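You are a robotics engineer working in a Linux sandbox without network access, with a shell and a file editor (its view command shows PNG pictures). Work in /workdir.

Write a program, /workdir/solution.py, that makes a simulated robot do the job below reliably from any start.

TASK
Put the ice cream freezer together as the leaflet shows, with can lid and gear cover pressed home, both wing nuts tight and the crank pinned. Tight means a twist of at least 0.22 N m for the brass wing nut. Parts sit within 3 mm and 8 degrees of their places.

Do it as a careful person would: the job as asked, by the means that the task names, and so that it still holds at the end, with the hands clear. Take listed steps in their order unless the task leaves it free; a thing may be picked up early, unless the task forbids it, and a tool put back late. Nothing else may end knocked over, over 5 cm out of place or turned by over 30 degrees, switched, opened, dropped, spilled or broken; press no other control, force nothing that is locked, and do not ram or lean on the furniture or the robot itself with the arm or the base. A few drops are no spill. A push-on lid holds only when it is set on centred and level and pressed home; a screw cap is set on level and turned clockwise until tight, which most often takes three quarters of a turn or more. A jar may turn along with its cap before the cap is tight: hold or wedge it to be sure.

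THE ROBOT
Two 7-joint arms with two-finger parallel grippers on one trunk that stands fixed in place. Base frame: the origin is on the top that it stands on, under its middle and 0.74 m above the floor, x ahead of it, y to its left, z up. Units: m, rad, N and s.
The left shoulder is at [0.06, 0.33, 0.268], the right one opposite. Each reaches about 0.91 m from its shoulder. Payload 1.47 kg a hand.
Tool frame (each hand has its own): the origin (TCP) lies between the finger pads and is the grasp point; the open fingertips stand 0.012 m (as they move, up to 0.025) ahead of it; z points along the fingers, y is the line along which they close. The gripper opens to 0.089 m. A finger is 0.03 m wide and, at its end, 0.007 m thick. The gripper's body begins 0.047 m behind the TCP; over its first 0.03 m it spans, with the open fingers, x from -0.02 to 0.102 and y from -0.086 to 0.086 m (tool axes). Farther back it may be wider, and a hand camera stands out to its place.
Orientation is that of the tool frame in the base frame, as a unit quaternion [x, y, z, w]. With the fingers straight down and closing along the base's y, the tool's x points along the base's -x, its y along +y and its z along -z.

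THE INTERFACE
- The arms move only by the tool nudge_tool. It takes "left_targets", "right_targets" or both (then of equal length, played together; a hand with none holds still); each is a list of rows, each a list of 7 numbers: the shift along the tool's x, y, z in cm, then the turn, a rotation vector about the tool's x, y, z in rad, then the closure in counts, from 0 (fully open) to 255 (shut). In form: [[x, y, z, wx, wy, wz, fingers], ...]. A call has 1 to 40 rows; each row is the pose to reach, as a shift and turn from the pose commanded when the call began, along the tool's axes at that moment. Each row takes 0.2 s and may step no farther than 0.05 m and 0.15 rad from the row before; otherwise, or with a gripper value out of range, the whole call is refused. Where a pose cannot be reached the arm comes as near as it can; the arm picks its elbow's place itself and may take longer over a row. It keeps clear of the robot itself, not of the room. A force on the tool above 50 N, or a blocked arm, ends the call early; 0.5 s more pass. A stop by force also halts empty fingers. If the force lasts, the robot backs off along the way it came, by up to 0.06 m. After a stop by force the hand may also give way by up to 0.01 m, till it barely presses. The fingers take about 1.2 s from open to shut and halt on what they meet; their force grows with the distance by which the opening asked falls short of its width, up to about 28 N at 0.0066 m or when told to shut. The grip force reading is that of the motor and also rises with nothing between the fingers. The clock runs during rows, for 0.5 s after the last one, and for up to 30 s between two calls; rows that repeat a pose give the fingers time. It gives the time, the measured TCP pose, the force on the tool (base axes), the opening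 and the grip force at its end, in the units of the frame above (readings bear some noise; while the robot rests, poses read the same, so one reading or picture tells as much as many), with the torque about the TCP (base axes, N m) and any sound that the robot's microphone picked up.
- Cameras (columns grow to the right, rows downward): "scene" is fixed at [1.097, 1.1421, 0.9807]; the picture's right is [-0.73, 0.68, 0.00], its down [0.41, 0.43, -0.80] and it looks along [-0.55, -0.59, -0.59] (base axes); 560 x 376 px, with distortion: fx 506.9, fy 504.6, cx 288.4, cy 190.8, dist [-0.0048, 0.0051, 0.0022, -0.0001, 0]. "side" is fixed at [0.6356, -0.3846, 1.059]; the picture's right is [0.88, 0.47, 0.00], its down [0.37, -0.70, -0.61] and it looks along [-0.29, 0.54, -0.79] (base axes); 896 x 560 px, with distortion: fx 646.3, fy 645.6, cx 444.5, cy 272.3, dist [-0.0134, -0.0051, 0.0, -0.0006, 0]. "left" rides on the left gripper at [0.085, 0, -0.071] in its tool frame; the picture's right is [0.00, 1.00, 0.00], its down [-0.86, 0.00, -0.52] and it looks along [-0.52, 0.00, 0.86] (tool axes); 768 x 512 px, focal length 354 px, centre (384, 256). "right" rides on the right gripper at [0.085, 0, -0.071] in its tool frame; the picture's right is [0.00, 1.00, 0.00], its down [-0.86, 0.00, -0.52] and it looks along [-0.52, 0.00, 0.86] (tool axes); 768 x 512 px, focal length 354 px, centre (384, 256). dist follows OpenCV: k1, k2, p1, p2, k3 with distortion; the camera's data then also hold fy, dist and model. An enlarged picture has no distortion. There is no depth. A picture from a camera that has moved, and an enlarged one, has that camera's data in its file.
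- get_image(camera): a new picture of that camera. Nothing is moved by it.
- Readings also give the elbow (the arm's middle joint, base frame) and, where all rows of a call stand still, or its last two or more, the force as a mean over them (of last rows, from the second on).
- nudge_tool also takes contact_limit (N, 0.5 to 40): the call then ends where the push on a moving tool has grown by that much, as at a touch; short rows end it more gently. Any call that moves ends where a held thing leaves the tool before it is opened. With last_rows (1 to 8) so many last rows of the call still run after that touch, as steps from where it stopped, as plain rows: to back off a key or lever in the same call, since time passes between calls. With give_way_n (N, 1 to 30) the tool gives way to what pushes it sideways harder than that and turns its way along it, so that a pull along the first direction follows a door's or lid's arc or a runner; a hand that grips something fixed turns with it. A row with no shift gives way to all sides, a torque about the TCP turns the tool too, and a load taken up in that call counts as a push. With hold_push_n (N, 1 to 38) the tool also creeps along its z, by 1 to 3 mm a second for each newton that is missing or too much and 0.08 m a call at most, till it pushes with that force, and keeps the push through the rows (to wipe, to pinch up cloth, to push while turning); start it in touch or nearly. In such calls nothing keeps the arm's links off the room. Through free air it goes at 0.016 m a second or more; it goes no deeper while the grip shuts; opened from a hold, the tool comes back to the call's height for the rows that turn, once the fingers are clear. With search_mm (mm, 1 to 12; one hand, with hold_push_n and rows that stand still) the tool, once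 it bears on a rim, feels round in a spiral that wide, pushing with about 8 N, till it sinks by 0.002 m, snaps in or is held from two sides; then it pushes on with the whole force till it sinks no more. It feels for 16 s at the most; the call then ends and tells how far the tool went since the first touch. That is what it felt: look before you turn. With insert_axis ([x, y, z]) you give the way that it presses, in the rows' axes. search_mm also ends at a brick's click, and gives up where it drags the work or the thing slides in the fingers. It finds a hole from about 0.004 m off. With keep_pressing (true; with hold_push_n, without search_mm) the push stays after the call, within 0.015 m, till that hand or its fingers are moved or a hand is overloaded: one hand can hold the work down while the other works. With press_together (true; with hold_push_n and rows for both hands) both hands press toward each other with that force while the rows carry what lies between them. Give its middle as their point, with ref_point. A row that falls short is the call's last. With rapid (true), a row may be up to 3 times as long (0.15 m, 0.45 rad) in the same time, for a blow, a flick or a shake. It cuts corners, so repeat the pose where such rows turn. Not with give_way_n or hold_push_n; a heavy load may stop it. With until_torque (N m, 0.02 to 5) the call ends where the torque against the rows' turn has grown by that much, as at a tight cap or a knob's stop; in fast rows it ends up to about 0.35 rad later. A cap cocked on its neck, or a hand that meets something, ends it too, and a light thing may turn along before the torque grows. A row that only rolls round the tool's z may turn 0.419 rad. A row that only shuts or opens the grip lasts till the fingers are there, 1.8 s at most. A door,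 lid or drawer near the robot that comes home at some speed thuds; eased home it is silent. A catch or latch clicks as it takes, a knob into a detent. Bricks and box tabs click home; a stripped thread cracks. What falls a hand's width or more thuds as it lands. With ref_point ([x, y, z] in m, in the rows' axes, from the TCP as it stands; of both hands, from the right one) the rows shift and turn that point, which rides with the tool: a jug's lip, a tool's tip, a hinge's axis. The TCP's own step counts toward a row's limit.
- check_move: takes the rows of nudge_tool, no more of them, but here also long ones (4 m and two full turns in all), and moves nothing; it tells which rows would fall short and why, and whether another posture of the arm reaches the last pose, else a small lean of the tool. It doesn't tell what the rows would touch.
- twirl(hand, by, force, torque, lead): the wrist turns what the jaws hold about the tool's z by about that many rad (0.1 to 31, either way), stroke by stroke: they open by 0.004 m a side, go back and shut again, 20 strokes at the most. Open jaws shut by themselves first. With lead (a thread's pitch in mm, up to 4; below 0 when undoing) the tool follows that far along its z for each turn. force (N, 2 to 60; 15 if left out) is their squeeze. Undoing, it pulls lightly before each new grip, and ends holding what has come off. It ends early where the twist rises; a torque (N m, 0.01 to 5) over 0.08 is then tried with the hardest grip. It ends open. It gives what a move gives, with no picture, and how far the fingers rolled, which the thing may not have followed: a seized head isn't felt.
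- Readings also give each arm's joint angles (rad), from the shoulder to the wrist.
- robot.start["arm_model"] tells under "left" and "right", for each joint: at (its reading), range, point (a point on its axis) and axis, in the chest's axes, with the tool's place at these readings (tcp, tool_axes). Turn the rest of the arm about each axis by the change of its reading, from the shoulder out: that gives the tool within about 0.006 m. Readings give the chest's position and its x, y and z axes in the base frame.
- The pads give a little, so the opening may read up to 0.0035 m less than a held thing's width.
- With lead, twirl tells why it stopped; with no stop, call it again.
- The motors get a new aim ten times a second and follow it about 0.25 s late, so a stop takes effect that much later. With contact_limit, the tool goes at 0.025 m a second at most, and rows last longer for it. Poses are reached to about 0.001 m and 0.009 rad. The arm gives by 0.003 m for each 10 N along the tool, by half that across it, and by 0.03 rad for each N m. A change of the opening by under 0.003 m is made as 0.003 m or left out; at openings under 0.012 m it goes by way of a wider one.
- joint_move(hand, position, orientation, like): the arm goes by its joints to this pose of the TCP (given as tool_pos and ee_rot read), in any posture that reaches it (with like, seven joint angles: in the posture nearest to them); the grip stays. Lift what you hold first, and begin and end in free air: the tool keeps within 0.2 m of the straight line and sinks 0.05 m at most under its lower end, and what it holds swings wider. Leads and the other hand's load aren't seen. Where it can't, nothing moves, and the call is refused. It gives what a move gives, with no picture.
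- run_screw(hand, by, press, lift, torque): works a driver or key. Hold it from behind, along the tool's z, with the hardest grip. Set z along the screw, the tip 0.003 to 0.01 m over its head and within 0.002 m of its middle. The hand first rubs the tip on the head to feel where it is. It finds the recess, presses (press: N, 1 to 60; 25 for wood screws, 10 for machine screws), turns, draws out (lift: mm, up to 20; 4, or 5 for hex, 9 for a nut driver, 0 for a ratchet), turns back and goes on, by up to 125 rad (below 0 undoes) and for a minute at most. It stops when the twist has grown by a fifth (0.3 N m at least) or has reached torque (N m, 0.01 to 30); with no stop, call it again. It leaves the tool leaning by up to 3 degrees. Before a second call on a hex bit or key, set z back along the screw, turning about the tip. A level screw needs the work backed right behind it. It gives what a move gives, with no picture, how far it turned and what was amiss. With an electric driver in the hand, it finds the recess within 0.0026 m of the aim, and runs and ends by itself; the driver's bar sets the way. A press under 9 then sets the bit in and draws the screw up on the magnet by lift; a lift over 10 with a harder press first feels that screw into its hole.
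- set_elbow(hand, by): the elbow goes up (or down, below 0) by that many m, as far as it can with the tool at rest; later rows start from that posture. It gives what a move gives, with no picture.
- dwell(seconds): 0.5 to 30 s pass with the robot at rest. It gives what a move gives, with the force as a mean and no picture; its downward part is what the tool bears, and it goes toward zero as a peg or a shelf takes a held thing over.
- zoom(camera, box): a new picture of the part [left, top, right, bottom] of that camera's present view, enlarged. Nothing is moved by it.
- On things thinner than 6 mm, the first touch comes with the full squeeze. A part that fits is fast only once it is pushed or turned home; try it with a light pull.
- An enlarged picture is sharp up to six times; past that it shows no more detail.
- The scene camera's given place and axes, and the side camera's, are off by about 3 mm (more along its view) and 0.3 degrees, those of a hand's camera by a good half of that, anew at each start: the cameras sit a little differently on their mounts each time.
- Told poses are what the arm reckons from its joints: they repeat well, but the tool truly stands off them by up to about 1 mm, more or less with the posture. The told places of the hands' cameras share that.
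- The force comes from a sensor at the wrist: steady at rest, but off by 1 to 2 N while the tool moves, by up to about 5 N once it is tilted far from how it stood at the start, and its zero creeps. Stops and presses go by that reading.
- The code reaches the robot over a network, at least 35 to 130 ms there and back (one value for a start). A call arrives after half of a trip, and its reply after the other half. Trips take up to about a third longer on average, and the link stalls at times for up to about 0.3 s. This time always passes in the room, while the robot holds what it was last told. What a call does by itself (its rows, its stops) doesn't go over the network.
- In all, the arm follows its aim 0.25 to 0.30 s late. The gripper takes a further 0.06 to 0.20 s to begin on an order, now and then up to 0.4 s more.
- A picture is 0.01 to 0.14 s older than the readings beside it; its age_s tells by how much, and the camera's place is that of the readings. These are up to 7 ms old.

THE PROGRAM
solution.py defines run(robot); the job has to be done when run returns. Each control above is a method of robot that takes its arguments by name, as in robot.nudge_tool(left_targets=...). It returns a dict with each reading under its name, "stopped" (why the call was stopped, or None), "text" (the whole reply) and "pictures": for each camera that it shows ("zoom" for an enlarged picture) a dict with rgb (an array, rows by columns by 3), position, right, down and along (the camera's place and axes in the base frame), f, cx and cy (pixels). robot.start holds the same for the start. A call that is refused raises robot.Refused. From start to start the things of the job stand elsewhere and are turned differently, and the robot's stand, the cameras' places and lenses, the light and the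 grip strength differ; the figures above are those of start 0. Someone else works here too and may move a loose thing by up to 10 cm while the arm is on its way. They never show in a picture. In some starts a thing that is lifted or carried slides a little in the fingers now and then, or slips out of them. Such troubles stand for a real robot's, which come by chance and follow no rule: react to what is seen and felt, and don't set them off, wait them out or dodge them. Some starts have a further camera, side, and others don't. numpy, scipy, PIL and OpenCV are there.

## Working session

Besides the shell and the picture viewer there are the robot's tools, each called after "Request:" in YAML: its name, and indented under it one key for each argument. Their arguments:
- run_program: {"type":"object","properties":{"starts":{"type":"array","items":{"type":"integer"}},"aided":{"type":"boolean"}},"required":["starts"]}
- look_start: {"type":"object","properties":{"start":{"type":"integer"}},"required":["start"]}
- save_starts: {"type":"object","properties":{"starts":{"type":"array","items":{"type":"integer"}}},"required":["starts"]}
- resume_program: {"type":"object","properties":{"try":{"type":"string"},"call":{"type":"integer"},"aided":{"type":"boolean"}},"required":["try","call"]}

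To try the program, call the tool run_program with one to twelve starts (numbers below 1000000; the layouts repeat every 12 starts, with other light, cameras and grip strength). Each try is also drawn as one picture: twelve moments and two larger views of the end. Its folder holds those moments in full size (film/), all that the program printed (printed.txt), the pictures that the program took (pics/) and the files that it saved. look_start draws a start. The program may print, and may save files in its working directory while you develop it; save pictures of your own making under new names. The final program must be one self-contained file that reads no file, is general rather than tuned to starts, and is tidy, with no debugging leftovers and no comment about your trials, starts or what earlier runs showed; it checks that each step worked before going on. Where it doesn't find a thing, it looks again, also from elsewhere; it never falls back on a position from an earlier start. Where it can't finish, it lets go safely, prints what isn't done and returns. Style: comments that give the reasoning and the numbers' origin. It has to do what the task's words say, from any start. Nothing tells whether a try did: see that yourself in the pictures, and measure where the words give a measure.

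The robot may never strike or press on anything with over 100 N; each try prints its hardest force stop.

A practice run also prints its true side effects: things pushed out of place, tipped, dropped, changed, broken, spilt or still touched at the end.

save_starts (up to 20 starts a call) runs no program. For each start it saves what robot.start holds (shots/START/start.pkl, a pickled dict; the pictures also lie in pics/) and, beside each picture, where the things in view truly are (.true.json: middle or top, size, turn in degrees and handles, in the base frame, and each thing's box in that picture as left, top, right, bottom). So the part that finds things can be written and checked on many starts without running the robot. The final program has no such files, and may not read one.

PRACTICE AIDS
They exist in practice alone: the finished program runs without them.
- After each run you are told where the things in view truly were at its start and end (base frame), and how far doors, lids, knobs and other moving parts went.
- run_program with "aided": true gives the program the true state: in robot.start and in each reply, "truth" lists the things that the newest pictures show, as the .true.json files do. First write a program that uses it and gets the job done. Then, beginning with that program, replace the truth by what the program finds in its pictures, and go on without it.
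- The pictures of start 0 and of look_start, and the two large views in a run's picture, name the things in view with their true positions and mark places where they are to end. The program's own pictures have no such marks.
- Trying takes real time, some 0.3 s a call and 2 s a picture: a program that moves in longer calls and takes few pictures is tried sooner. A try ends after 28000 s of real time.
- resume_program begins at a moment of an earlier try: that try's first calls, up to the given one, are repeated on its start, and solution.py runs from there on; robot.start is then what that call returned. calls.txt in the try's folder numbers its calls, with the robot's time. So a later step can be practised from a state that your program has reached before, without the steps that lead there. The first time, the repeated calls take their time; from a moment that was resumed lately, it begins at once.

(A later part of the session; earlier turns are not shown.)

```bash
cd /workdir; cat src/d_arm.py src/e_hand.py
```

```text
# ---------------------------------------------------------------------------
# The robot's own body
# ---------------------------------------------------------------------------

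OPEN = 0.0888                       # the fingers' widest opening
# The hand camera's pose in the tool frame, as the robot's description gives it.
MOUNT = move(.085, 0, -.071) @ turn(-EY * 31.13 * DEG) @ turn(EZ * 90 * DEG)

# The links as chains of balls, sized from pictures of the arm: link, first and
# last middle, radius (mm) and count. They hold for the right arm with all joints
# at zero, from the middle of its foot; the left arm is its mirror image.
LINKS = [(0, (0, 0, 25), (0, 0, 25), 68, 1), (0, (0, 0, 70), (0, 0, 220), 49, 6),
         (1, (0, 0, 267), (0, 30, 267), 52, 2),
         (2, (0, 75, 264), (0, 75, 360), 49, 4), (2, (0, 97, 262), (0, 97, 360), 47, 4),
         (2, (0, 45, 380), (0, 0, 385), 50, 2), (2, (0, 0, 430), (0, 0, 430), 46, 1),
         (3, (0, 0, 470), (25, 30, 550), 47, 3), (3, (52, 30, 560), (52, 30, 560), 47, 1),
         (4, (52, -60, 560), (-25, -50, 600), 47, 3), (4, (-25, -40, 630), (-25, 0, 740), 47, 3),
         (5, (-25, 0, 770), (-25, 35, 903), 44, 4),
         (6, (-25, -15, 903), (-101, 0, 898), 46, 3), (6, (-101, 0, 940), (-70, 0, 935), 42, 2)]

# The trunk: a mast that leans back from a plate on a round foot (x, y, z, radius).
TRUNK = np.array([(0, 0, 15, 52), *((x, 0, 80, 42) for x in (-90, -45, 0, 45)),
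                  *((-25 - .233 * h, 0, 100 + h, 28) for h in range(30, 900, 35))]) * MM


def fingertip(width):
    """How far the fingertips stand ahead of the TCP: they swing on links 0.055 m long."""
    return math.sqrt(.055 ** 2 - (width / 2 - .0089) ** 2) - .030


def hand_balls(width):
    """The hand as balls (x, y, z, radius) in the tool frame."""
    half, tip = width / 2 / MM, fingertip(width) / MM
    side = [(x, half + 3.5, tip - z, 3.5) for x in (-12.5, -4, 4, 12.5) for z in (3.5, 11, 19, 27, 35)]
    side += [(0, half + 6, tip - z, 7.5) for z in (19, 29, 39)]
    side += [(0, half + 11, tip - 48, 10), (0, half + 22, tip - 59, 11), (0, 44 + .76 * half, -44 - .55 * half, 10)]
    side += [(x, y, -55, 10) for x in (-15, 15) for y in (14, 43)]
    side += [(0, 28, -74, 28), (0, 22, -105, 33), (0, 16, -135, 39), (-52, 13, -88, 8), (-52, 13, -110, 8)]
    middle = [(94, 0, -80, 21), (70, 0, -98, 11), (50, 0, -112, 11), (0, 0, -170, 42)]
    return np.array(side + [(x, -y, z, r) for x, y, z, r in side] + middle) * MM


@functools.cache
def hand_shape(width):
    """What of the hand may hide things from its camera, a little oversized."""
    half, tip = width / 2 / MM, fingertip(width) / MM
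    side = [box(-16, 16, half - .5, half + 8.5, tip - 42, tip), box(-10, 10, half, half + 14, tip - 45, tip - 11),
            put(prism([(half, tip - 36), (half + 17, tip - 38), (58 + .76 * half, -40 - .55 * half), (8, -60)],
                      -16, 16)[..., [2, 0, 1]])]
    return Shape(*(('hand', put(faces, by=a)) for faces in side for a in (0, 180)),
                 ('hand', box(-27, 27, -55, 55, -100, -44)))


class FingerLines:
    """The four straight pieces of each open finger's outline, for checking the camera's mount."""

    def __init__(self):
        lines = np.array([((-14.05, 44.4, -26), (-14.05, 44.4, 6)), ((-12, 44.4, 10.05), (12, 44.4, 10.05)),
                          ((15, 47, 10.3), (15, 50.5, 10.3)), ((15, 52.15, -6), (15, 52.15, 8))]) * MM
        self.ends = np.concatenate([lines, lines * (1, -1, 1)])
        self.sides = np.tile([EX, -EX], (len(self.ends), 1, 1))
        self.sharp = np.ones(len(self.ends), bool)
        self.faces = np.zeros((0, 3, 3))
        self.middle, self.radius = MOUNT[:3, 3], 0


class Chain:
    """One arm's kinematics, for many postures at once."""

    def __init__(self, start, side):
        model = start['arm_model'][side]
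        chest = move(*start['chest position'])
        chest[:3, :3] = np.array(start['chest axes']).T
        points, axes = apply(chest, model['point']), unit(np.array(model['axis']) @ chest[:3, :3].T)
        tool = move(*apply(chest, model['tcp']))
        tool[:3, :3] = Rotation.from_matrix(chest[:3, :3] @ np.array(model['tool_axes']).T).as_matrix()
        for i, angle in enumerate(model['at']):         # turn every joint back to zero
            back = displaced(np.eye(4), np.r_[0, 0, 0, -angle * axes[i]], points[i])
            points[i + 1:], axes[i + 1:] = apply(back, points[i + 1:]), axes[i + 1:] @ back[:3, :3].T
            tool = back @ tool
        self.points, self.axes, self.tool = points, axes, tool
        self.low, self.high = np.array(model['range']).T
        self.cross = np.cross(np.eye(3), axes[:, None])
        self.mirror = np.sign(axes[0, 2])
        self.foot = points[0] * (1, 1, 0)
        balls = [(k, np.add(a, share * np.subtract(b, a)) * (1, self.mirror, 1) * MM + self.foot, r * MM)
                 for k, a, b, r, n in LINKS for share in np.linspace(0, 1, n)]
        self.link, self.middles, self.radii = (np.array(x) for x in zip(*balls))

    def frames(self, Q):
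        """How each of the eight links is moved from the zero posture."""
        step = np.tile(np.eye(4), (len(Q), 7, 1, 1))
        step[..., :3, :3] += (np.sin(Q)[..., None, None] * self.cross
                              + (1 - np.cos(Q))[..., None, None] * (self.cross @ self.cross))
        step[..., :3, 3] = self.points - (step[..., :3, :3] @ self.points[..., None])[..., 0]
        out = np.tile(np.eye(4), (len(Q), 8, 1, 1))
        for i in range(7):
            out[:, i + 1] = out[:, i] @ step[:, i]
        return out

    def pose(self, q):
        return self.frames(q[None])[0, 7] @ self.tool

    def balls(self, Q):
        """The middles of the links' balls, and the tool's poses."""
        F = self.frames(Q)
        links = F[:, self.link]
        return np.einsum('nkij,kj->nki', links[..., :3, :3], self.middles) + links[..., :3, 3], F[:, 7] @ self.tool

    def solve(self, T, Q, rounds):
        """Postures near Q that reach T, by the least joint motion as the robot does it, and which ones do."""
        for k in range(rounds + 1):
            F = self.frames(Q)
            tool = F[:, 7] @ self.tool
            spin = Rotation.from_matrix(T[:3, :3] @ tool[:, :3, :3].transpose(0, 2, 1)).as_rotvec()
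            miss = np.c_[T[:3, 3] - tool[:, :3, 3], .2 * spin]
            size = norm(miss)
            if k == rounds or size.max() < 5e-5:
                return Q, size < 3e-4
            axes = np.einsum('nkij,kj->nki', F[:, :7, :3, :3], self.axes)
            points = np.einsum('nkij,kj->nki', F[:, :7, :3, :3], self.points) + F[:, :7, :3, 3]
            J = np.concatenate([np.cross(axes, tool[:, None, :3, 3] - points), .2 * axes], 2)
            damping = (1e-5 + .002 * size + .05 * size ** 2)[:, None, None] * np.eye(6)
            step = (J @ np.linalg.solve(J.transpose(0, 2, 1) @ J + damping, miss[..., None]))[..., 0]
            step *= np.minimum(1, .5 / (np.abs(step).max(1, keepdims=True) + 1e-9))
            Q = np.clip(Q + step, self.low + .06, self.high - .06)

    def seeds(self, T):
        """Elbow-up postures that point roughly at T, with the shoulder and wrist turned in several ways."""
        toward = self.mirror * heading(T[:3, 3] - .2 * T[:3, 2] - self.foot)
        Q = np.array([(toward + swing, -.25, -.8 * swing, 1.8, roll, bend, 0)
                      for swing in (-1.5, -1.1, -.7, -.35, 0, .35, .7, 1.1, 1.5)
                      for roll, bend in ((0, 1.5), (1.3, 1.3), (-1.3, 1.3), (0, 0))])
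        Q = np.clip(Q, self.low + .1, self.high - .1)
        have = (self.frames(Q)[:, 7] @ self.tool)[:, :3, :3].transpose(0, 2, 1) @ T[:3, :3]
        roll = np.arctan2(have[:, 1, 0] - have[:, 0, 1], have[:, 0, 0] + have[:, 1, 1])
        Q[:, 6] = roll * np.sign(self.axes[6] @ self.tool[:3, 2])
        other = Q[np.abs(Q[:, 6]) > 2.2]
        other[:, 6] -= 2 * math.pi * np.sign(other[:, 6])
        return np.clip(np.concatenate([Q, other]), self.low + .1, self.high - .1)


class Room:
    """What one arm has to keep clear of: things, the wall, the trunk and the other arm in a given posture."""

    def __init__(self, arm, things, other_joints):
        self.chain, self.wall = arm.chain, arm.job.wall
        self.tree = cKDTree(np.concatenate([apply(T, shape.cloud()[0]) for shape, T in things] + [[-9 * EZ]]),
                            balanced_tree=False)
        other = arm.other.chain
        middles, tool = other.balls(other_joints[None])
        far = hand_balls(OPEN)
        far = far[far[:, 3] > .007]
        self.bodies = np.r_[TRUNK, np.c_[middles[0], other.radii], np.c_[apply(tool[0], far[:, :3]), far[:, 3] + .015]]
        self.hand = far

    def holding(self, width, shape=None, hold=None):
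        """The same room for the hand at an opening, and with a shape at the pose hold in it."""
        room = copy.copy(self)
        room.hand = hand_balls(width)
        if shape is not None:
            points = shape.cloud()[0]
            points = points[np.unique(np.round(points / (shape.radius / 7)), axis=0, return_index=True)[1]]
            room.hand = np.r_[room.hand, np.c_[apply(hold, points), np.zeros(len(points))]]
        return room

    def _near(self, middles, radii):
        return self.tree.query(middles, distance_upper_bound=radii.max() + .04)[0] - radii

    def hand_gap(self, tools, table=0.0):
        """The least distance from the hand and its load to the things and to the height table."""
        tools, radii = np.asarray(tools), self.hand[:, 3]
        middles = self.hand[:, :3] @ tools[:, :3, :3].transpose(0, 2, 1) + tools[:, None, :3, 3]
        gaps = np.minimum(self._near(middles, radii), middles[..., 2] - radii - table)
        return np.minimum(gaps.min(1), .04)

    def arm_gap(self, Q):
        """The least spare distance of the links from everything, and of the hand from the robot."""
        chain = self.chain
        middles, tools = chain.balls(Q)
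        link, radii = chain.link, chain.radii
        hand = self.hand[:, :3] @ tools[:, :3, :3].transpose(0, 2, 1) + tools[:, None, :3, 3]

        def apart(a, ra, b, rb):
            square = (a ** 2).sum(-1)[..., None] + (b ** 2).sum(-1)[..., None, :] - 2 * a @ np.swapaxes(b, -1, -2)
            return (np.sqrt(np.maximum(square, 0)) - ra[:, None] - rb).min((1, 2))

        moving, outer, inner = link >= 2, link >= 5, link <= 2
        # The shoulder link's shape is known best, so it needs the least allowance.
        allowance = np.where(link[moving] == 2, .004, .012)
        gaps = [(self._near(middles[:, moving], radii[moving]) - allowance).min(1),
                (middles[:, outer, 2] - radii[outer]).min(1) - .02,
                apart(middles[:, moving], radii[moving], self.bodies[:, :3], self.bodies[:, 3]) - .025,
                apart(hand, self.hand[:, 3], self.bodies[:, :3], self.bodies[:, 3]) - .015,
                apart(middles[:, outer], radii[outer], middles[:, inner], radii[inner]) - .015,
                apart(hand, self.hand[:, 3], middles[:, link <= 4], radii[link <= 4]) - .012]
        # The railing behind the table is 0.39 m high, and its posts are higher.
        beyond = np.concatenate([middles[:, moving], hand], 1)
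        size = np.r_[radii[moving], self.hand[:, 3]]
        for normal, offset in self.wall:
            gaps.append((beyond @ normal - offset - size + np.clip(beyond[..., 2] - size - .41, 0, .06)).min(1))
        return np.minimum(np.min(gaps, 0), .04)

    def postures(self, poses, now, start=None):
        """The best posture from which the tool can go straight through poses: (cost, first, last) or None."""
        chain = self.chain
        # Stretched out, the arm holds the point 0.25 m behind the TCP 0.72 m from its shoulder.
        if any(norm(apply(T, -.25 * EZ) - chain.points[1]) > .72 for T in poses):
            return None
        Q = np.r_[chain.seeds(poses[0]), now[None]] if start is None else start[None]
        Q, good = chain.solve(poses[0], Q, 25)
        Q = Q[good]
        Q = Q[np.unique(np.round(Q / .12).astype(int), axis=0, return_index=True)[1]]
        first, cost = Q, np.zeros(len(Q))
        for T in poses[:1] + line(poses, .05, .4):
            if not len(Q):
                return None
            before = Q
            Q, good = chain.solve(T, Q, 6)
            gap = self.arm_gap(Q)
            spare = np.minimum(Q - chain.low, chain.high - Q).min(1)
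            good &= (gap > 0) & (spare > .09) & (Q[:, 3] > .3) & (np.abs(Q - before).max(1) < .6)
            # Dear are a tight fit, a joint near its end, a stretched elbow and an elbow far to the side.
            here = (3 * np.clip(1 - gap / .03, 0, 1) ** 2 + 4 * np.clip(1 - spare / .45, 0, 1) ** 2
                    + 4 * np.clip(.8 - Q[:, 3], 0, 1) + 2 * np.abs(np.sin(Q[:, 1]) * Q[:, 2]) + .15 * np.abs(Q[:, 4]))
            Q, first, cost = Q[good], first[good], np.maximum(cost, here)[good]
        if not len(Q):
            return None
        # With the upper arm upright the robot cannot tell the first joint's share from the third's.
        cost = cost + .25 * np.abs(first - now).max(1) + .15 * np.abs(first - now).sum(1) + (np.abs(first[:, 1]) < .05)
        k = cost.argmin()
        return cost[k], first[k], Q[k]

    def route(self, a, b):
        """Postures from a to b with free straight ways between them (two growing trees), or None."""
        chain, rng = self.chain, np.random.default_rng(0)
        ends = np.array([a, b])
        arm_ends, hand_ends = self.arm_gap(ends), self.hand_gap(chain.balls(ends)[1])

        def free(p, q):
            """The share of the way from p to q that is free."""
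            share = np.linspace(0, 1, int(np.abs(q - p) @ (.7, .7, .5, .5, .3, .3, .2) / .02) + 2)
            Q = p + share[:, None] * (q - p)
            # Close to its ends a way need not be freer than they are.
            off = norm(Q[:, None] - ends)
            bad = ((self.arm_gap(Q) < np.minimum(.004, (arm_ends - .001 + .02 * off).min(1)))
                   | (self.hand_gap(chain.balls(Q)[1]) < np.minimum(.025, (hand_ends - .002 + .04 * off).min(1))))
            return share[max(bad.argmax() - 2, 0)] if bad.any() else 1

        if free(a, b) == 1:
            return [a, b]
        trees = [[[a]], [[b]]]
        for tree in trees:                  # going straight up first is most often the way out
            for _ in range(4):
                last = tree[-1][-1]
                Q, good = chain.solve(move(z=.06) @ chain.pose(last), last[None], 10)
                if good[0] and free(last, Q[0]) == 1:
                    tree.append(tree[-1] + [Q[0]])

        def grow(tree, goal):
            branch = min(tree, key=lambda way: norm(way[-1] - goal))
            share = free(branch[-1], goal)
            if share > 0:
                tree.append(branch + [branch[-1] + share * (goal - branch[-1])])
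            return share

        pairs = sorted(((p, q) for p in trees[0] for q in trees[1]), key=lambda pair: len(pair[0]) + len(pair[1]))
        way = next((p + q[::-1] for p, q in pairs if free(p[-1], q[-1]) == 1), None)
        for k in range(0 if way else 500):
            goal = trees[0][rng.integers(len(trees[0]))][-1], trees[1][rng.integers(len(trees[1]))][-1]
            goal = goal[0] + rng.random(7) * (goal[1] - goal[0]) + rng.normal(size=7) * (.15 + k / 800)
            goal = np.clip(goal, chain.low + .1, chain.high - .1)
            if grow(trees[k % 2], goal) > 0 and grow(trees[1 - k % 2], trees[k % 2][-1][-1]) == 1:
                way = trees[0][-1] + trees[1][-1][-2::-1]
                break
        if way is None:
            return None
        short = [0]
        while short[-1] < len(way) - 1:
            short.append(next(k for k in range(len(way) - 1, short[-1], -1)
                              if k == short[-1] + 1 or free(way[short[-1]], way[k]) == 1))
        return [way[k] for k in short]


# ---------------------------------------------------------------------------
# Moving and looking
# ---------------------------------------------------------------------------

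def counts(width):
    """The closure for an opening, from the gripper's own readings."""
    return float(np.interp(width, (0, .0187, .030, .0439, .0668, OPEN), (255, 201, 169, 128, 64, 0)))


class Arm:
    """One arm with its hand and camera."""

    def __init__(self, job, side):
        self.job, self.side = job, side
        self.chain = Chain(job.robot.start, side)
        self.other = None
        self.aim = self.pose                # the pose last commanded: rows count from it
        self.closure = counts(self.width)
        self.mount = MOUNT
        self.held = None                    # name of the part in the hand
        self.hold = None                    # its pose in the tool frame
        self.grip = None                    # the grip by which it was taken
        self.rest = self.joints             # the posture in which it waits for the other arm

    def read(self, name):
        return np.array(self.job.state[f'{self.side}_{name}'])

    @property
    def pose(self):
        T = move(*self.read('tool_pos'))
        T[:3, :3] = Rotation.from_quat(self.read('ee_rot')).as_matrix()
        return T

    @property
    def joints(self):
        return self.read('joint angles')

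    @property
    def width(self):
        return min(max(float(self.read('width')), 0), OPEN)

    @property
    def force(self):
        return self.read('wrist_force')

    def room(self, without=(), parked=False):
        """The room for the hand as it is; parked counts on the other arm being parked."""
        things = [(SHAPES[name], T) for name, T in self.job.places.items() if name not in (*without, self.held)]
        room = Room(self, things, self.other.rest if parked else self.other.joints)
        return room.holding(self.width, SHAPES.get(self.held), self.hold)

    def _settle(self, aim):
        """Note what is commanded now: aim, unless the tool has ended clearly elsewhere."""
        off = inv(aim) @ self.pose
        # The arm gives by 0.3 mm for each N, and by 0.03 rad for each N m.
        near = (norm(off[:3, 3]) < .0025 + .00035 * norm(self.force)
                and norm(rotvec(off)) < .025 + .035 * norm(self.read('ft_torque')))
        self.aim = aim if near else self.pose

    def _check_load(self):
        if self.held and self.width < self.grip.width - .0045:
            name, self.held = self.held, None
            self.job.places[name] = self.pose @ self.hold
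            raise Lost(name)

    def play(self, poses, **options):
        """Go through poses, one row each; returns the reply."""
        for first in range(0, len(poses), 40):
            steps = [inv(self.aim) @ T for T in poses[first:first + 40]]
            rows = [[*map(float, T[:3, 3] * 100), *map(float, rotvec(T)), self.closure] for T in steps]
            reply = self.job.call('nudge_tool', **{f'{self.side}_targets': rows}, **options)
            if reply['stopped'] or 'hold_push_n' in options:
                self.aim = self.pose
                break
            self._settle(poses[first:first + 40][-1])
        self._check_load()
        return reply

    def glide(self, *goals, step=.03, spin=.12, **options):
        """Go straight through the goals, in rows of at most step (m) and spin (rad)."""
        return self.play(line([self.aim, *goals], min(step, .015) if self.held else step, spin), **options)

    def jaws(self, width):
        self.closure = counts(width)
        if self.play([self.aim])['stopped']:    # as when a part settles between the pads
            self.play([self.aim])

    def travel(self, goal):
        """Bring the arm to the posture goal through free air."""
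        for attempt in range(8):
            # The robot may settle on a neighbouring posture; asking a third time would not change that.
            if attempt > 1 and norm(self.pose[:3, 3] - self.chain.pose(goal)[:3, 3]) < .005:
                return
            way = self.room().route(self.joints, goal)
            if way is None:
                raise Trouble(f'the {self.side} arm finds no free way')
            if all((self._carry if self.held else self._swing)(a, b) for a, b in zip(way, way[1:])):
                return
        raise Trouble(f'the {self.side} arm does not get where it should')

    def _swing(self, a, b):
        """One straight way in joint space, in pieces that the robot takes as they are."""
        T = self.chain.pose(b)
        path = self.chain.balls(np.linspace(a, b, 9))[1][:, :3, 3]
        bow = norm(path - np.linspace(path[0], path[-1], 9)).max()
        if bow > .1 or path[:, 2].min() < path[[0, -1], 2].min() - .025:
            return self._swing(a, (a + b) / 2) and self._swing((a + b) / 2, b)
        try:
            reply = self.job.call('joint_move', hand=self.side, position=T[:3, 3].tolist(), like=b.tolist(),
                                  orientation=Rotation.from_matrix(T[:3, :3]).as_quat().tolist())
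        except self.job.robot.Refused as refusal:
            raise Trouble(f'the {self.side} arm refuses a way: {refusal}') from None
        self._settle(T)
        self._check_load()
        if reply['stopped']:
            raise Trouble(f'the {self.side} arm was stopped on its way: {reply["stopped"]}')
        return np.abs(self.joints - b).max() < .15

    def _carry(self, a, b):
        """The same way with a load: slowly, by rows. These let the elbow drift, so it is set right now and then."""
        tools = self.chain.balls(np.linspace(a, b, 21))[1]
        pace = max(max(norm(B[:3, 3] - A[:3, 3]) / .018, norm(rotvec(inv(A) @ B)) / .08) for A, B in zip(tools, tools[1:]))
        way = np.linspace(a, b, int(max(20 * pace, np.abs(b - a).max() / .1)) + 2)[1:]
        rows, posture, off = [], self.joints, 0
        for k, planned in enumerate(way, 1):
            rows.append(self.chain.pose(planned))
            posture = self.chain.solve(rows[-1], posture[None], 6)[0][0]
            if k == len(way) or np.abs(posture - planned - off).max() > .15:
                if self.play(rows)['stopped']:
                    raise Trouble(f'the {self.side} arm was stopped on its way')
                if np.abs(self.joints - planned).max() > .05 and not self._swing(self.joints, planned):
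                    if np.abs(self.joints - planned).max() > .35 or self.room().arm_gap(self.joints[None])[0] < .01:
                        return False
                rows, posture, off = [], self.joints, self.joints - planned
        return True

    def picture(self, points=None, rim=.006):
        """A view from the hand camera; given points, one enlarged to show them and a rim round them."""
        if points is None:
            picture = self.job.call('get_image', camera=self.side)['pictures'][self.side]
        else:
            lens = self.job.robot.start['pictures'][self.side]
            size = np.array(lens['rgb'].shape[1::-1])
            p = apply(inv(self.pose @ self.mount), np.atleast_2d(points))
            depth = np.maximum(p[:, 2:], .03)
            pixels, extra = lens['f'] * p[:, :2] / depth + (lens['cx'], lens['cy']), lens['f'] * rim / depth
            low, high = np.clip((pixels - extra).min(0), 0, size), np.clip((pixels + extra).max(0), 0, size)
            half = size / 2 * np.clip(((high - low) / size).max(), 1 / 6, 1)
            if half[0] > .45 * size[0]:
                return self.picture()
            middle = np.clip((low + high) / 2, half, size - half)
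            window = [int(round(x)) for x in (*(middle - half), *(middle + half))]
            picture = self.job.call('zoom', camera=self.side, box=window)['pictures']['zoom']
        return self.view(self.pose, picture)

    def view(self, tool, picture=None):
        """The camera's view with the tool at a pose; without a picture it only tells what would be seen."""
        view = View(picture or self.job.robot.start['pictures'][self.side], tool @ self.mount)
        view.blockers = [(hand_shape(round(self.width, 3)), tool)]
        view.robot = np.r_[TRUNK, self.other.body(), self.body()[:len(self.chain.link)][self.chain.link < 5]]
        return view

    def body(self):
        """The arm and its hand as balls."""
        hand = hand_balls(self.width)
        return np.r_[np.c_[self.chain.balls(self.joints[None])[0][0], self.chain.radii],
                     np.c_[apply(self.pose, hand[:, :3]), hand[:, 3]]]

    def things(self, tool, without):
        """The shapes and poses of all things but one, with the tool at a pose."""
        places = {**self.job.places, **({self.held: tool @ self.hold} if self.held else {})}
        return [(SHAPES[name], T) for name, T in places.items() if name != without]

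    def calibrate(self):
        """Find how the camera truly sits on the hand from the outline of the open fingers."""
        fingers = FingerLines()
        views = [self.picture(apply(self.pose, lines.reshape(-1, 3))) for lines in (fingers.ends[:4], fingers.ends[4:])]
        for view in views:
            view.place(self.mount)
            view.blockers, view.robot = [], view.robot[:0]
        # The mount is off by some 1 mm across the view, 2 mm along it and 2 mrad.
        T, quality = fit(fingers, np.eye(4), views, (.0012, .0012, .0025, .002, .002, .002), axes=MOUNT[:3, :3])
        if quality.mean() > .5:
            self.mount = inv(T) @ self.mount
        return quality.mean() > .5
```

```bash
cd /workdir; cat src/f_parts.py src/g_plan.py src/h_job.py
```

```text
# ---------------------------------------------------------------------------
# How each part rests, how it may be held and where it belongs
# ---------------------------------------------------------------------------

def pointing(yaw, lean=0.0):
    """Fingers down, the camera on the side that yaw points to; lean swings the hand to that side."""
    return turn(EZ * yaw) @ turn(EY * lean) @ turn(EX * math.pi)


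def at(x=0, y=0, z=0, about=EZ, by=0):
    """A pose from mm and degrees."""
    return move(x * MM, y * MM, z * MM) @ turn(about * by * DEG)


def turns(count):
    return [at(by=360 * k / count) for k in range(count)]


@dataclass(eq=False)
class Grip:
    pose: np.ndarray                # of the tool, in the part's frame
    width: float                    # of the part between the fingers
    spare: float                    # how much wider they open to take it
    final: bool                     # whether it can be fitted like this
    cost: float


def grips(point, yaw, leans, width, reach=0, shift=0, spare=16, final=True, cost=0.0):
    """Grips on point (a pose) from above, leaning toward yaw, with the camera on either side.

    The fingertips pass the point by reach, and their middle line passes it shift to the side (mm).
    """
    slide = move(shift * MM, 0, reach * MM - fingertip(width * MM))
    return [Grip(point @ pointing(yaw * DEG, lean * DEG) @ slide @ roll, width * MM, spare * MM, final, cost)
            for lean in leans for roll in turns(2)]


@dataclass
class Part:
    rests: list                     # poses in which it lies still on the table
    twins: list                     # turns that leave it as it is
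    grips: list
    base: str = None                # the thing that it is fitted to
    seats: list = None              # where it may end, in the frame of that thing
    way_in: np.ndarray = None       # from its seat back to where it is clear of the others
    entry: float = None             # how far before its seat it has to be in line
    marks: list = None              # groups of points on the base to aim by, one picture each
    threaded: bool = False          # whether it has to find the dasher's shaft first
    slack: float = .002             # how far short of its seat a light push may leave it
    let_go: float = .006            # how far the fingers may open there


def anyhow(x, y, z):
    """A seat in which the part may be turned any way."""
    return [at(x, y, z) @ T for T in turns(12)]


def circle(x, y, z, radius):
    return np.array([(at(x, y, z) @ T @ at(radius))[:3, 3] for T in turns(8)])


def stud(x):
    return np.r_[circle(x, 0, 220, 6), circle(x, 0, 211, 12)]


def nut(x):
    # It is turned by its hub. It is stood up by its wing tips, which lie only 9 mm over the
    # table before and 17 mm after, so a corner of the pads has to take them.
    return Part([at(), at(z=9, about=EX, by=90)], turns(2),
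                grips(at(z=2.5), 0, [0], 18)[:1] + grips(at(z=17), 90, [20, 28], 47.5, 5, 9, 12, final=False)
                + grips(at(z=17), 90, [90], 47.5, 7, spare=12, final=False),
                'tub', anyhow(x, 0, 209.7), .03 * EZ, .0097, [stud(x)], slack=.012)


TIGHT = .31             # N m: the 0.22 that are asked for, and as much again as the reading may be off
WINGS_CLEAR = .056      # the opening at which the fingers pass round a nut's wings
UPRIGHT = [at()]
ROUND = turns(12)
HANDLE = at(0, 48, -80, EX, -90)
STUDS, CAN_RIM, HOUSING = [stud(-106), stud(106)], [circle(0, 0, 156, 48)], [circle(0, 0, 33, 30)]
SHAFT_END = circle(0, 0, 206, 6)
SQUARE = [np.r_[circle(0, 127, 27, 9), circle(0, 112, 33, 9)]]
PARTS = {
    'tub': Part(UPRIGHT, [at()], [grip for yaw in (45, 67.5, 112.5, 135, 225, 247.5, 270, 292.5, 315)
                                  for grip in grips(at(by=yaw - 90) @ at(0, 87, 170, EX, -4), 0, [0], 10.5, spare=24)]),
    # The can is wider than the jaws open, so it is taken by its wall.
    'can': Part(UPRIGHT, ROUND, grips(at(0, 45.3, 132), 0, [0], 5.5, spare=20),
                'tub', anyhow(0, 0, 24), .205 * EZ, .18, STUDS),
    'dasher': Part([at(z=31.8, about=EY, by=90) @ at(by=45)], turns(4),
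                   grips(at(z=184), 45, [22, 32, 55, 68], 8.5, 12, spare=20),
                   'can', anyhow(0, 0, 4), .21 * EZ, .151, CAN_RIM),
    'lid': Part(UPRIGHT, ROUND, grips(at(z=14), 0, [0], 28)[:1], 'can', anyhow(0, 0, 146), .09 * EZ, .064, CAN_RIM, True, .005),
    # The frame weighs 4 N, with its middle 23 mm toward the tube. It would swing in a grip on the round housing.
    'frame': Part(UPRIGHT, [at()], grips(at(0, 46, 12.5), 90, [0], 21.6, spare=8)
                  + grips(at(0, 46, 17.5), 90, [20], 21.6, spare=8, cost=2)
                  + [grip for x in (-47, 47) for grip in grips(at(x, 0, 1.5), 0, [0], 25.8, spare=12, cost=3)],
                  'tub', [at(z=200)], .06 * EZ, .034, STUDS, True),
    'nut 1': nut(-106),
    'nut 2': nut(106),
    # Only the thin first 11 mm of the fingers fit into the housing beside the gear's hub.
    'gear': Part(UPRIGHT, ROUND, grips(at(z=17.5), 0, [0], 20)[:1],
                 'frame', anyhow(0, 0, 10), .05 * EZ, .024, HOUSING, True),
    'cover': Part(UPRIGHT, ROUND, grips(at(z=19.5), 0, [0], 16.5)[:1], 'frame', anyhow(0, 0, 26), .03 * EZ, .006, HOUSING, slack=.003),
    # The crank is stood up by its handle, so that its hub can then be taken by the sides.
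    'crank': Part([at(z=9.9, about=EX, by=84.8)] + [at(z=13, about=EY, by=87.5 * side) @ at(by=3 * side) for side in (1, -1)], [at()],
                  grips(at(), 90, [65], 23.7, 1, -3) + grips(at(), 90, [45], 23.7, -1, -4, cost=.5)
                  + [grip for yaw in (0, 180) for lean, reach, shift in ((45, 4, 6), (65, 4, 2), (90, 9, 0))
                     for grip in grips(HANDLE, yaw, [lean], 23, reach, shift, final=False)],
                  'frame', [at(0, 109.5, 20.3)], .052 * EY, .0355, SQUARE),
    # The fingertips have to stay above the crank's hub, 6 mm over the shaft.
    'pin': Part(UPRIGHT, ROUND, grips(at(z=30.5), 0, [0], 12.2)[:1],
                'frame', anyhow(0, 126.6, 3.6), .04 * EZ, .0227, SQUARE),
}
ORDER = [name for name in PARTS if name != 'tub']
PARTS['leaflet'], PARTS['block'] = Part(UPRIGHT, [at()], []), Part(UPRIGHT, turns(4), [])

# The order of the search, large things first so that they can be masked, and the least score
# of each: some two thirds of what it scores in plain view, and more than other things reach.
LEAST = {'tub': 1, 'can': 1.4, 'leaflet': 1, 'frame': 1.1, 'lid': 1.3, 'dasher': .85, 'crank': 1.1,
         'cover': 1.2, 'gear': 1.15, 'nut 1': .65, 'nut 2': .65, 'pin': .8, 'block': 1.45}


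# ---------------------------------------------------------------------------
# Planning: which hand takes a part how, and where it changes its grip
# ---------------------------------------------------------------------------

BACK = .07          # from this far behind a grip the camera has it in the middle of its picture

# One arm's visit to a pose of the part: from posture, the tool goes straight to tool.
Visit = namedtuple('Visit', 'cost arm grip posture tool')


def best(visits):
    return min(filter(None, visits), key=lambda visit: visit.cost, default=None)


class Planner:
    """Plans the moves of one part among the things as they stand now."""

    def __init__(self, job, name):
        self.job, self.name = job, name
        self.part, self.shape = PARTS[name], SHAPES[name]
        self.rooms = {arm: arm.room([name], parked=True) for arm in job.arms}
        self.known = {}

    def _visit(self, arm, grip, tool, spare, way_in, picking, stroke=0.0):
        """The empty hand comes or goes along its own z, the full one along way_in."""
        room = self.rooms[arm]
        empty = [tool @ move(z=-BACK), tool]
        full = [tool, move(*way_in) @ tool]
        turning = [tool @ turn(EZ * stroke * share) for share in (0, .5, 1)] if stroke else [tool]
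        shut, wide = room.holding(grip.width), room.holding(grip.width + spare)
        if shut.hand_gap([tool])[0] < 0:
            return None
        # The table's height is known better than any thing's place, hence 0.01 m to its credit.
        gap = min(wide.hand_gap(line(empty, .012, 1) + line(turning, 1, .3), -.01).min(),
                  shut.hand_gap(line(full, .012, 1), -.01).min())
        if gap < .0005:
            return None
        poses = empty + full[1:] if picking else full[::-1] + turning[1:] + [turning[-1] @ move(z=-.05)]
        found = room.holding(grip.width + spare).postures(poses, arm.joints)
        if found is None:
            return None
        return Visit(found[0] + grip.cost + 3 * max(1 - gap / .012, 0) ** 2, arm, grip, found[1], tool)

    def take(self, arm, grip, T):
        return best(self._visit(arm, grip, T @ twin @ grip.pose, grip.spare, .04 * EZ, True) for twin in self.part.twins)

    def lay(self, arm, grip, T):
        """Setting the part down on the table at T."""
        room = self.rooms[arm].holding(grip.width, self.shape, inv(grip.pose))
        tools = [T @ twin @ grip.pose for twin in self.part.twins[:4]]
        return best(self._visit(arm, grip, tool, grip.spare, .04 * EZ, False)
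                    for tool in tools if room.hand_gap([tool], -1)[0] > .008)

    def seat(self, arm, grip):
        """Fitting the part."""
        base = self.job.places[self.part.base]
        stroke = math.pi if self.name.startswith('nut') else 0.0
        return best(self._visit(arm, grip, base @ T @ grip.pose, .003, base[:3, :3] @ self.part.way_in, False, stroke)
                    for T in self.part.seats)

    def _once(self, method, *arguments):
        key = method, *(x.tobytes() if isinstance(x, np.ndarray) else x for x in arguments)
            self.known[key] = method(*arguments)

    def stops(self, T):
        """Poses on the table at which the part may wait for a new grip: where it lies, then on open spots."""
        here = apply(T, self.shape.middle) * (1, 1, 0)
        poses = [yaw @ move(*-apply(rest, self.shape.middle) * (1, 1, 0)) @ rest for yaw in turns(12) for rest in self.part.rests]
        poses.sort(key=lambda pose: norm(rotvec(pose @ inv(T))))
        return [move(*spot) @ pose for spot in [here] + self.job.spots(self.name, here) for pose in poses]

    def hops(self, T, count):
        """The cheapest way found from T to the seat in count hops: (cost, first take, its end), or None."""
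        ways = []
        pairs = [(arm, grip) for arm in self.job.arms for grip in self.part.grips if grip.final or count > 1]
        if count == 1:
            for arm, grip in pairs:
                take = self._once(self.take, arm, grip, T)
                end = take and self._once(self.seat, arm, grip)
                if end:
                    ways.append((take.cost + end.cost, take, None))
        else:
            takes = sorted(filter(None, (self._once(self.take, *pair, T) for pair in pairs)), key=lambda take: take.cost)
            for stop in self.waiting if takes else ():
                for take in takes[:6]:
                    end = self._once(self.lay, take.arm, take.grip, stop)
                    rest = end and self._once(self.hops, stop, count - 1)
                    if rest:
                        # The grips that cannot fit the part are the least secure, so their ways should be short.
                        far = norm(end.tool[:3, 3] - take.tool[:3, 3]) + .15 * norm(rotvec(inv(end.tool) @ take.tool))
                        ways.append((take.cost + end.cost + rest[0] + 6 * far, take, stop))
                    if end:
                        break
                if len(ways) >= (8 if count == self.depth else 2):
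                    break
        return min(ways, key=lambda way: way[0], default=None)

    def plan(self):
        """The first hop of a good way: how to take the part, and where to set it down (None: its seat)."""
        T = self.job.places[self.name]
        self.waiting, ways = self.stops(T), []
        for self.depth in (1, 2, 3):
            way = self.hops(T, self.depth)
            ways += [way] if way else []
            if ways and min(way[0] for way in ways) < 4.5 * self.depth + 5:
                break
        if not ways:
            raise Trouble(f'no hand can take the {self.name} to its place')
        return min(ways, key=lambda way: way[0])


# ---------------------------------------------------------------------------
# The job
# ---------------------------------------------------------------------------

# Points on the table and camera places from which each hand sees its half of the reachable table.
LOOKOUTS = {'right': [((.33, -.1), (.4, -.17, .55)), ((.15, .1), (.24, .05, .55)), ((.38, .2), (.45, .15, .58))],
            'left': [((.45, .42), (.45, .42, .52)), ((.22, .62), (.28, .64, .5))]}


class Job:
    def __init__(self, robot):
        self.robot, self.state, self.last = robot, robot.start, None
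        self.places = {}
        self.wall = [(EX, -.14)]            # until it is known, nothing low goes far behind the feet
        self.table = None
        self.arms = self.left, self.right = Arm(self, 'left'), Arm(self, 'right')
        self.left.other, self.right.other = self.right, self.left

    def call(self, name, **arguments):
        reply, self.last = getattr(self.robot, name)(**arguments), name
        if 'left_tool_pos' in reply:
            self.state = reply
        return reply

    def take_stock(self):
        """Work out from the things' places where there is table, and where the wall may be."""
        ahead = self.places['tub'][:3, 0]
        feet = [arm.chain.foot for arm in self.arms]
        self.table = Delaunay(np.array([T[:3, 3] for T in self.places.values()] + feet)[:, :2])
        # The wall is behind both the leaflet's stand and the arms' feet.
        backs = [ahead @ foot - .07 for foot in feet]
        if 'leaflet' in self.places:
            backs.append((apply(self.places['leaflet'], [(-.193, y, 0) for y in (-.21, .21)]) @ ahead).min())
        self.wall = [(ahead, min(backs))]

    def spots(self, name, near, count=5):
        """Open spots on the table, in easy reach."""
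        grid = np.mgrid[-.2:.9:.02, -.6:.9:.02, 0:1].reshape(3, -1).T
        grid = grid[self.table.find_simplex(grid[:, :2]) >= 0]
        things = np.concatenate([apply(T, SHAPES[other].cloud()[0][::5]) for other, T in self.places.items()
                                 if other != name] + [TRUNK[:5, :3]]) * (1, 1, 0)
        free = cKDTree(things).query(grid)[0] - SHAPES[name].radius
        reach = np.min([norm(grid - arm.chain.foot) for arm in self.arms], 0)
        merit = np.minimum(free, .1) - .5 * np.clip(np.abs(reach - .38) - .08, 0, 1) - .12 * norm(grid - near)
        merit[(free < .02) | (reach < .2)] = -9
        spots = []
        while len(spots) < count and merit.max() > -9:
            spots.append(grid[merit.argmax()])
            merit[norm(grid - spots[-1]) < .12] = -9
        return spots

    def choose_rests(self):
        """Waiting postures: upper arm upright, hand high on the arm's own side, shoulder bulge off the tub."""
        tub = self.places['tub']
        for arm in self.arms:
            mirror = arm.chain.mirror
            out = heading(tub[:3, 0]) - mirror * 60 * DEG if arm is self.left else -30 * DEG
            shoulder = heading(tub[:3, 3] - arm.chain.foot) - 10 * DEG if arm is self.left else out
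            arm.rest = np.array([mirror * shoulder, -.15, mirror * (out - shoulder), 1.6, 0, 1.5, 0])

    # -- finding things ----------------------------------------------------

    def fixed_views(self):
        """Enlarged quarters of the fixed cameras' pictures; unlike the whole ones they are undistorted."""
        views = []
        for camera in sorted(set(self.robot.start['pictures']) - {'left', 'right'}):
            height, width = self.robot.start['pictures'][camera]['rgb'].shape[:2]
            for u, v in ((0, 0), (.45, 0), (0, .45), (.45, .45)):
                window = [int(x) for x in (u * width, v * height, (u + .55) * width, (v + .55) * height)]
                views.append(View(self.call('zoom', camera=camera, box=window)['pictures']['zoom']))
                views[-1].robot = np.r_[TRUNK, self.left.body(), self.right.body()]
        return views

    def overlook(self, arm, point, eye):
        """A wide view of point with the camera at eye; None if the arm cannot get there."""
        along = unit(np.subtract(point, eye))
        camera = move(*eye) @ turn(np.cross(-EZ, along) / np.sinc(math.acos(-along[2]) / math.pi)) @ turn(EX * math.pi)
        room = arm.room().holding(OPEN)
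        tools = [camera @ roll @ inv(arm.mount) for roll in turns(8)]
        found = [room.postures([tool], arm.joints) for tool in tools if room.hand_gap([tool])[0] > .03]
        for _, posture, _ in sorted(filter(None, found), key=lambda found: found[0])[:2]:
            if arm.room().route(arm.joints, posture):
                arm.travel(posture)
                arm.jaws(OPEN)
                return arm.picture()
        return None

    def detect(self, name, views, low=(-.2, -.6), high=(.9, .9)):
        """Search the views for a thing and note its place; returns whether it was found."""
        shape, part = SHAPES[name], PARTS[name]
        self.places.pop(name, None)
        things = [(SHAPES[other], T) for other, T in self.places.items()]
        taken = [apply(T, other.middle) for other, T in things if other.radius < .07] + [9 * EZ]
        views = [view.among(things) for view in views]
        rated = []
        for score, T in search(shape, part.rests, part.twins, views, low, high):
            if score > LEAST[name] and norm(apply(T, shape.middle) - taken).min() > .02:
                some = clearest(shape, T, views, 3)
                shift = max(shape.radius / 22, .003)
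                T, quality = fit(shape, T, some, (shift, shift, .001, .01, .01, .08), count=120)
                paint = painted(shape, T, some)
                if some and quality.mean() > .25 and (paint > .45 or name == 'block'):
                    rated.append((score / 2 + quality.mean() + paint, T))
        if rated:
            self.places[name] = max(rated, key=lambda pair: pair[0])[1]
        if rated and name == 'tub':         # only its pad tells its two ways round apart
            pad = Shape(('steel', PAD))
            self.places[name] = max((self.places[name] @ T for T in turns(2)), key=lambda T: painted(pad, T, views))
        return bool(rated)

    def look_round(self, arm, lookouts):
        return list(filter(None, (self.overlook(arm, (*point, 0), eye) for point, eye in lookouts)))

    def survey(self):
        """Find the things, and draw the tub away from the left arm before that arm stirs."""
        views = self.fixed_views() + [arm.picture() for arm in self.arms] + self.look_round(self.right, LOOKOUTS['right'])
        for name in LEAST:
            self.detect(name, views)
        if 'tub' not in self.places:
            raise Trouble('the tub is not to be seen')
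        self.take_stock()
        views = [view.among([(SHAPES['tub'], self.places['tub'])]) for view in views]
        self.make_room()
        self.choose_rests()
        self.park(self.right)
        views += self.look_round(self.left, LOOKOUTS['left'])
        for name in list(LEAST)[1:]:
            self.detect(name, views)
        self.take_stock()

    def find(self, name):
        """Look for a thing round its last place, from more and more sides, then all over the table."""
        last = self.places.pop(name, None)
        if last is not None:
            middle, views = apply(last, SHAPES[name].middle) * (1, 1, 0), []
            for arm in sorted(self.arms, key=lambda arm: norm(arm.pose[:3, 3] - middle)):
                for side in (0, -EX, -EY, EX, EY):
                    eye = middle + .13 * side + (.36 + SHAPES[name].middle[2]) * EZ
                    views += filter(None, [self.overlook(arm, middle, eye)])
                    if len(views) > 1 and self.detect(name, views, middle - .15, middle + .15):
                        return
                self.park(arm)
        views = self.fixed_views()
        for arm in self.arms:
            self.park(arm.other)
            views += self.look_round(arm, LOOKOUTS[arm.side])
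        if not self.detect(name, views):
            raise Trouble(f'the {name} is not to be seen')

    def make_room(self):
        """Slide the tub by its rim to where both studs can be worked on."""
        arm, now, goal = self.right, self.places['tub'], self.tub_move()
        if np.allclose(now, goal):
            return
        planner = Planner(self, 'tub')
        both = [(planner.take(arm, grip, now), planner.take(arm, grip, goal)) for grip in planner.part.grips]
        visit = best(a._replace(cost=a.cost + b.cost) for a, b in both if a and b)
        if visit:
            self.fetch('tub', visit)
            arm.glide(goal @ inv(arm.hold), step=.004, spin=.03, contact_limit=25)
            self.release(arm, visit.grip.spare)
            self.locate(arm, 'tub')

    def tub_move(self):
        """Where the tub should stand so that the shoulders and a turning hand clear its studs.

        The shoulder's bulge sweeps 0.135 m round the foot at a wing nut's height, and the wings
        add 0.024 m. The move stays within the 0.05 m and 30 degrees that count as in place.
        """
        tub, feet = self.places['tub'], np.array([arm.chain.foot for arm in self.arms])
        others = {name: apply(T, SHAPES[name].cloud()[0]) for name, T in self.places.items() if name != 'tub'}
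        points = np.concatenate([*others.values(), [9 * EX]])
        # The tub's wall widens by 1 in 15 from a radius of 0.083 m.
        walls = .083 + points[:, 2] / 15
        handles = np.array([apply(T, PARTS[name].grips[-1].pose[:3, 3] if name == 'dasher' else SHAPES[name].middle)
                            for name, T in self.places.items() if name in ORDER] + [9 * EX])

        def cost(step, spin):
            T = move(*step) @ tub @ turn(EZ * spin)
            gaps = [(norm((points - tub[:3, 3] - share * step)[:, :2]) - walls).min() for share in (0, .5, 1)]
            if min(gaps) < min(.008, gaps[0]):
                return np.inf
            ends = apply(T, [(-.106, 0, 0), (.106, 0, 0), (0, .14, 0)])
            tight = np.clip((.168, .168, .19) - norm(ends[:, None] - feet).min(1), 0, 1).sum()
            crowded = np.clip(.17 - norm((handles - T[:3, 3])[:, :2]), 0, 1)
            return tight + 6 * crowded @ crowded + .05 * norm(step) + .01 * abs(spin) + .008 * bool(norm(step) or spin)

        moves = [(size * T[:3, 0], spin * DEG) for size in (0, .015, .03, .042) for T in turns(18 if size else 1)
                 for spin in (0, -12, 12, -24, 24)]
        step, spin = min(moves, key=lambda both: cost(*both))
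        return move(*step) @ tub @ turn(EZ * spin)
```

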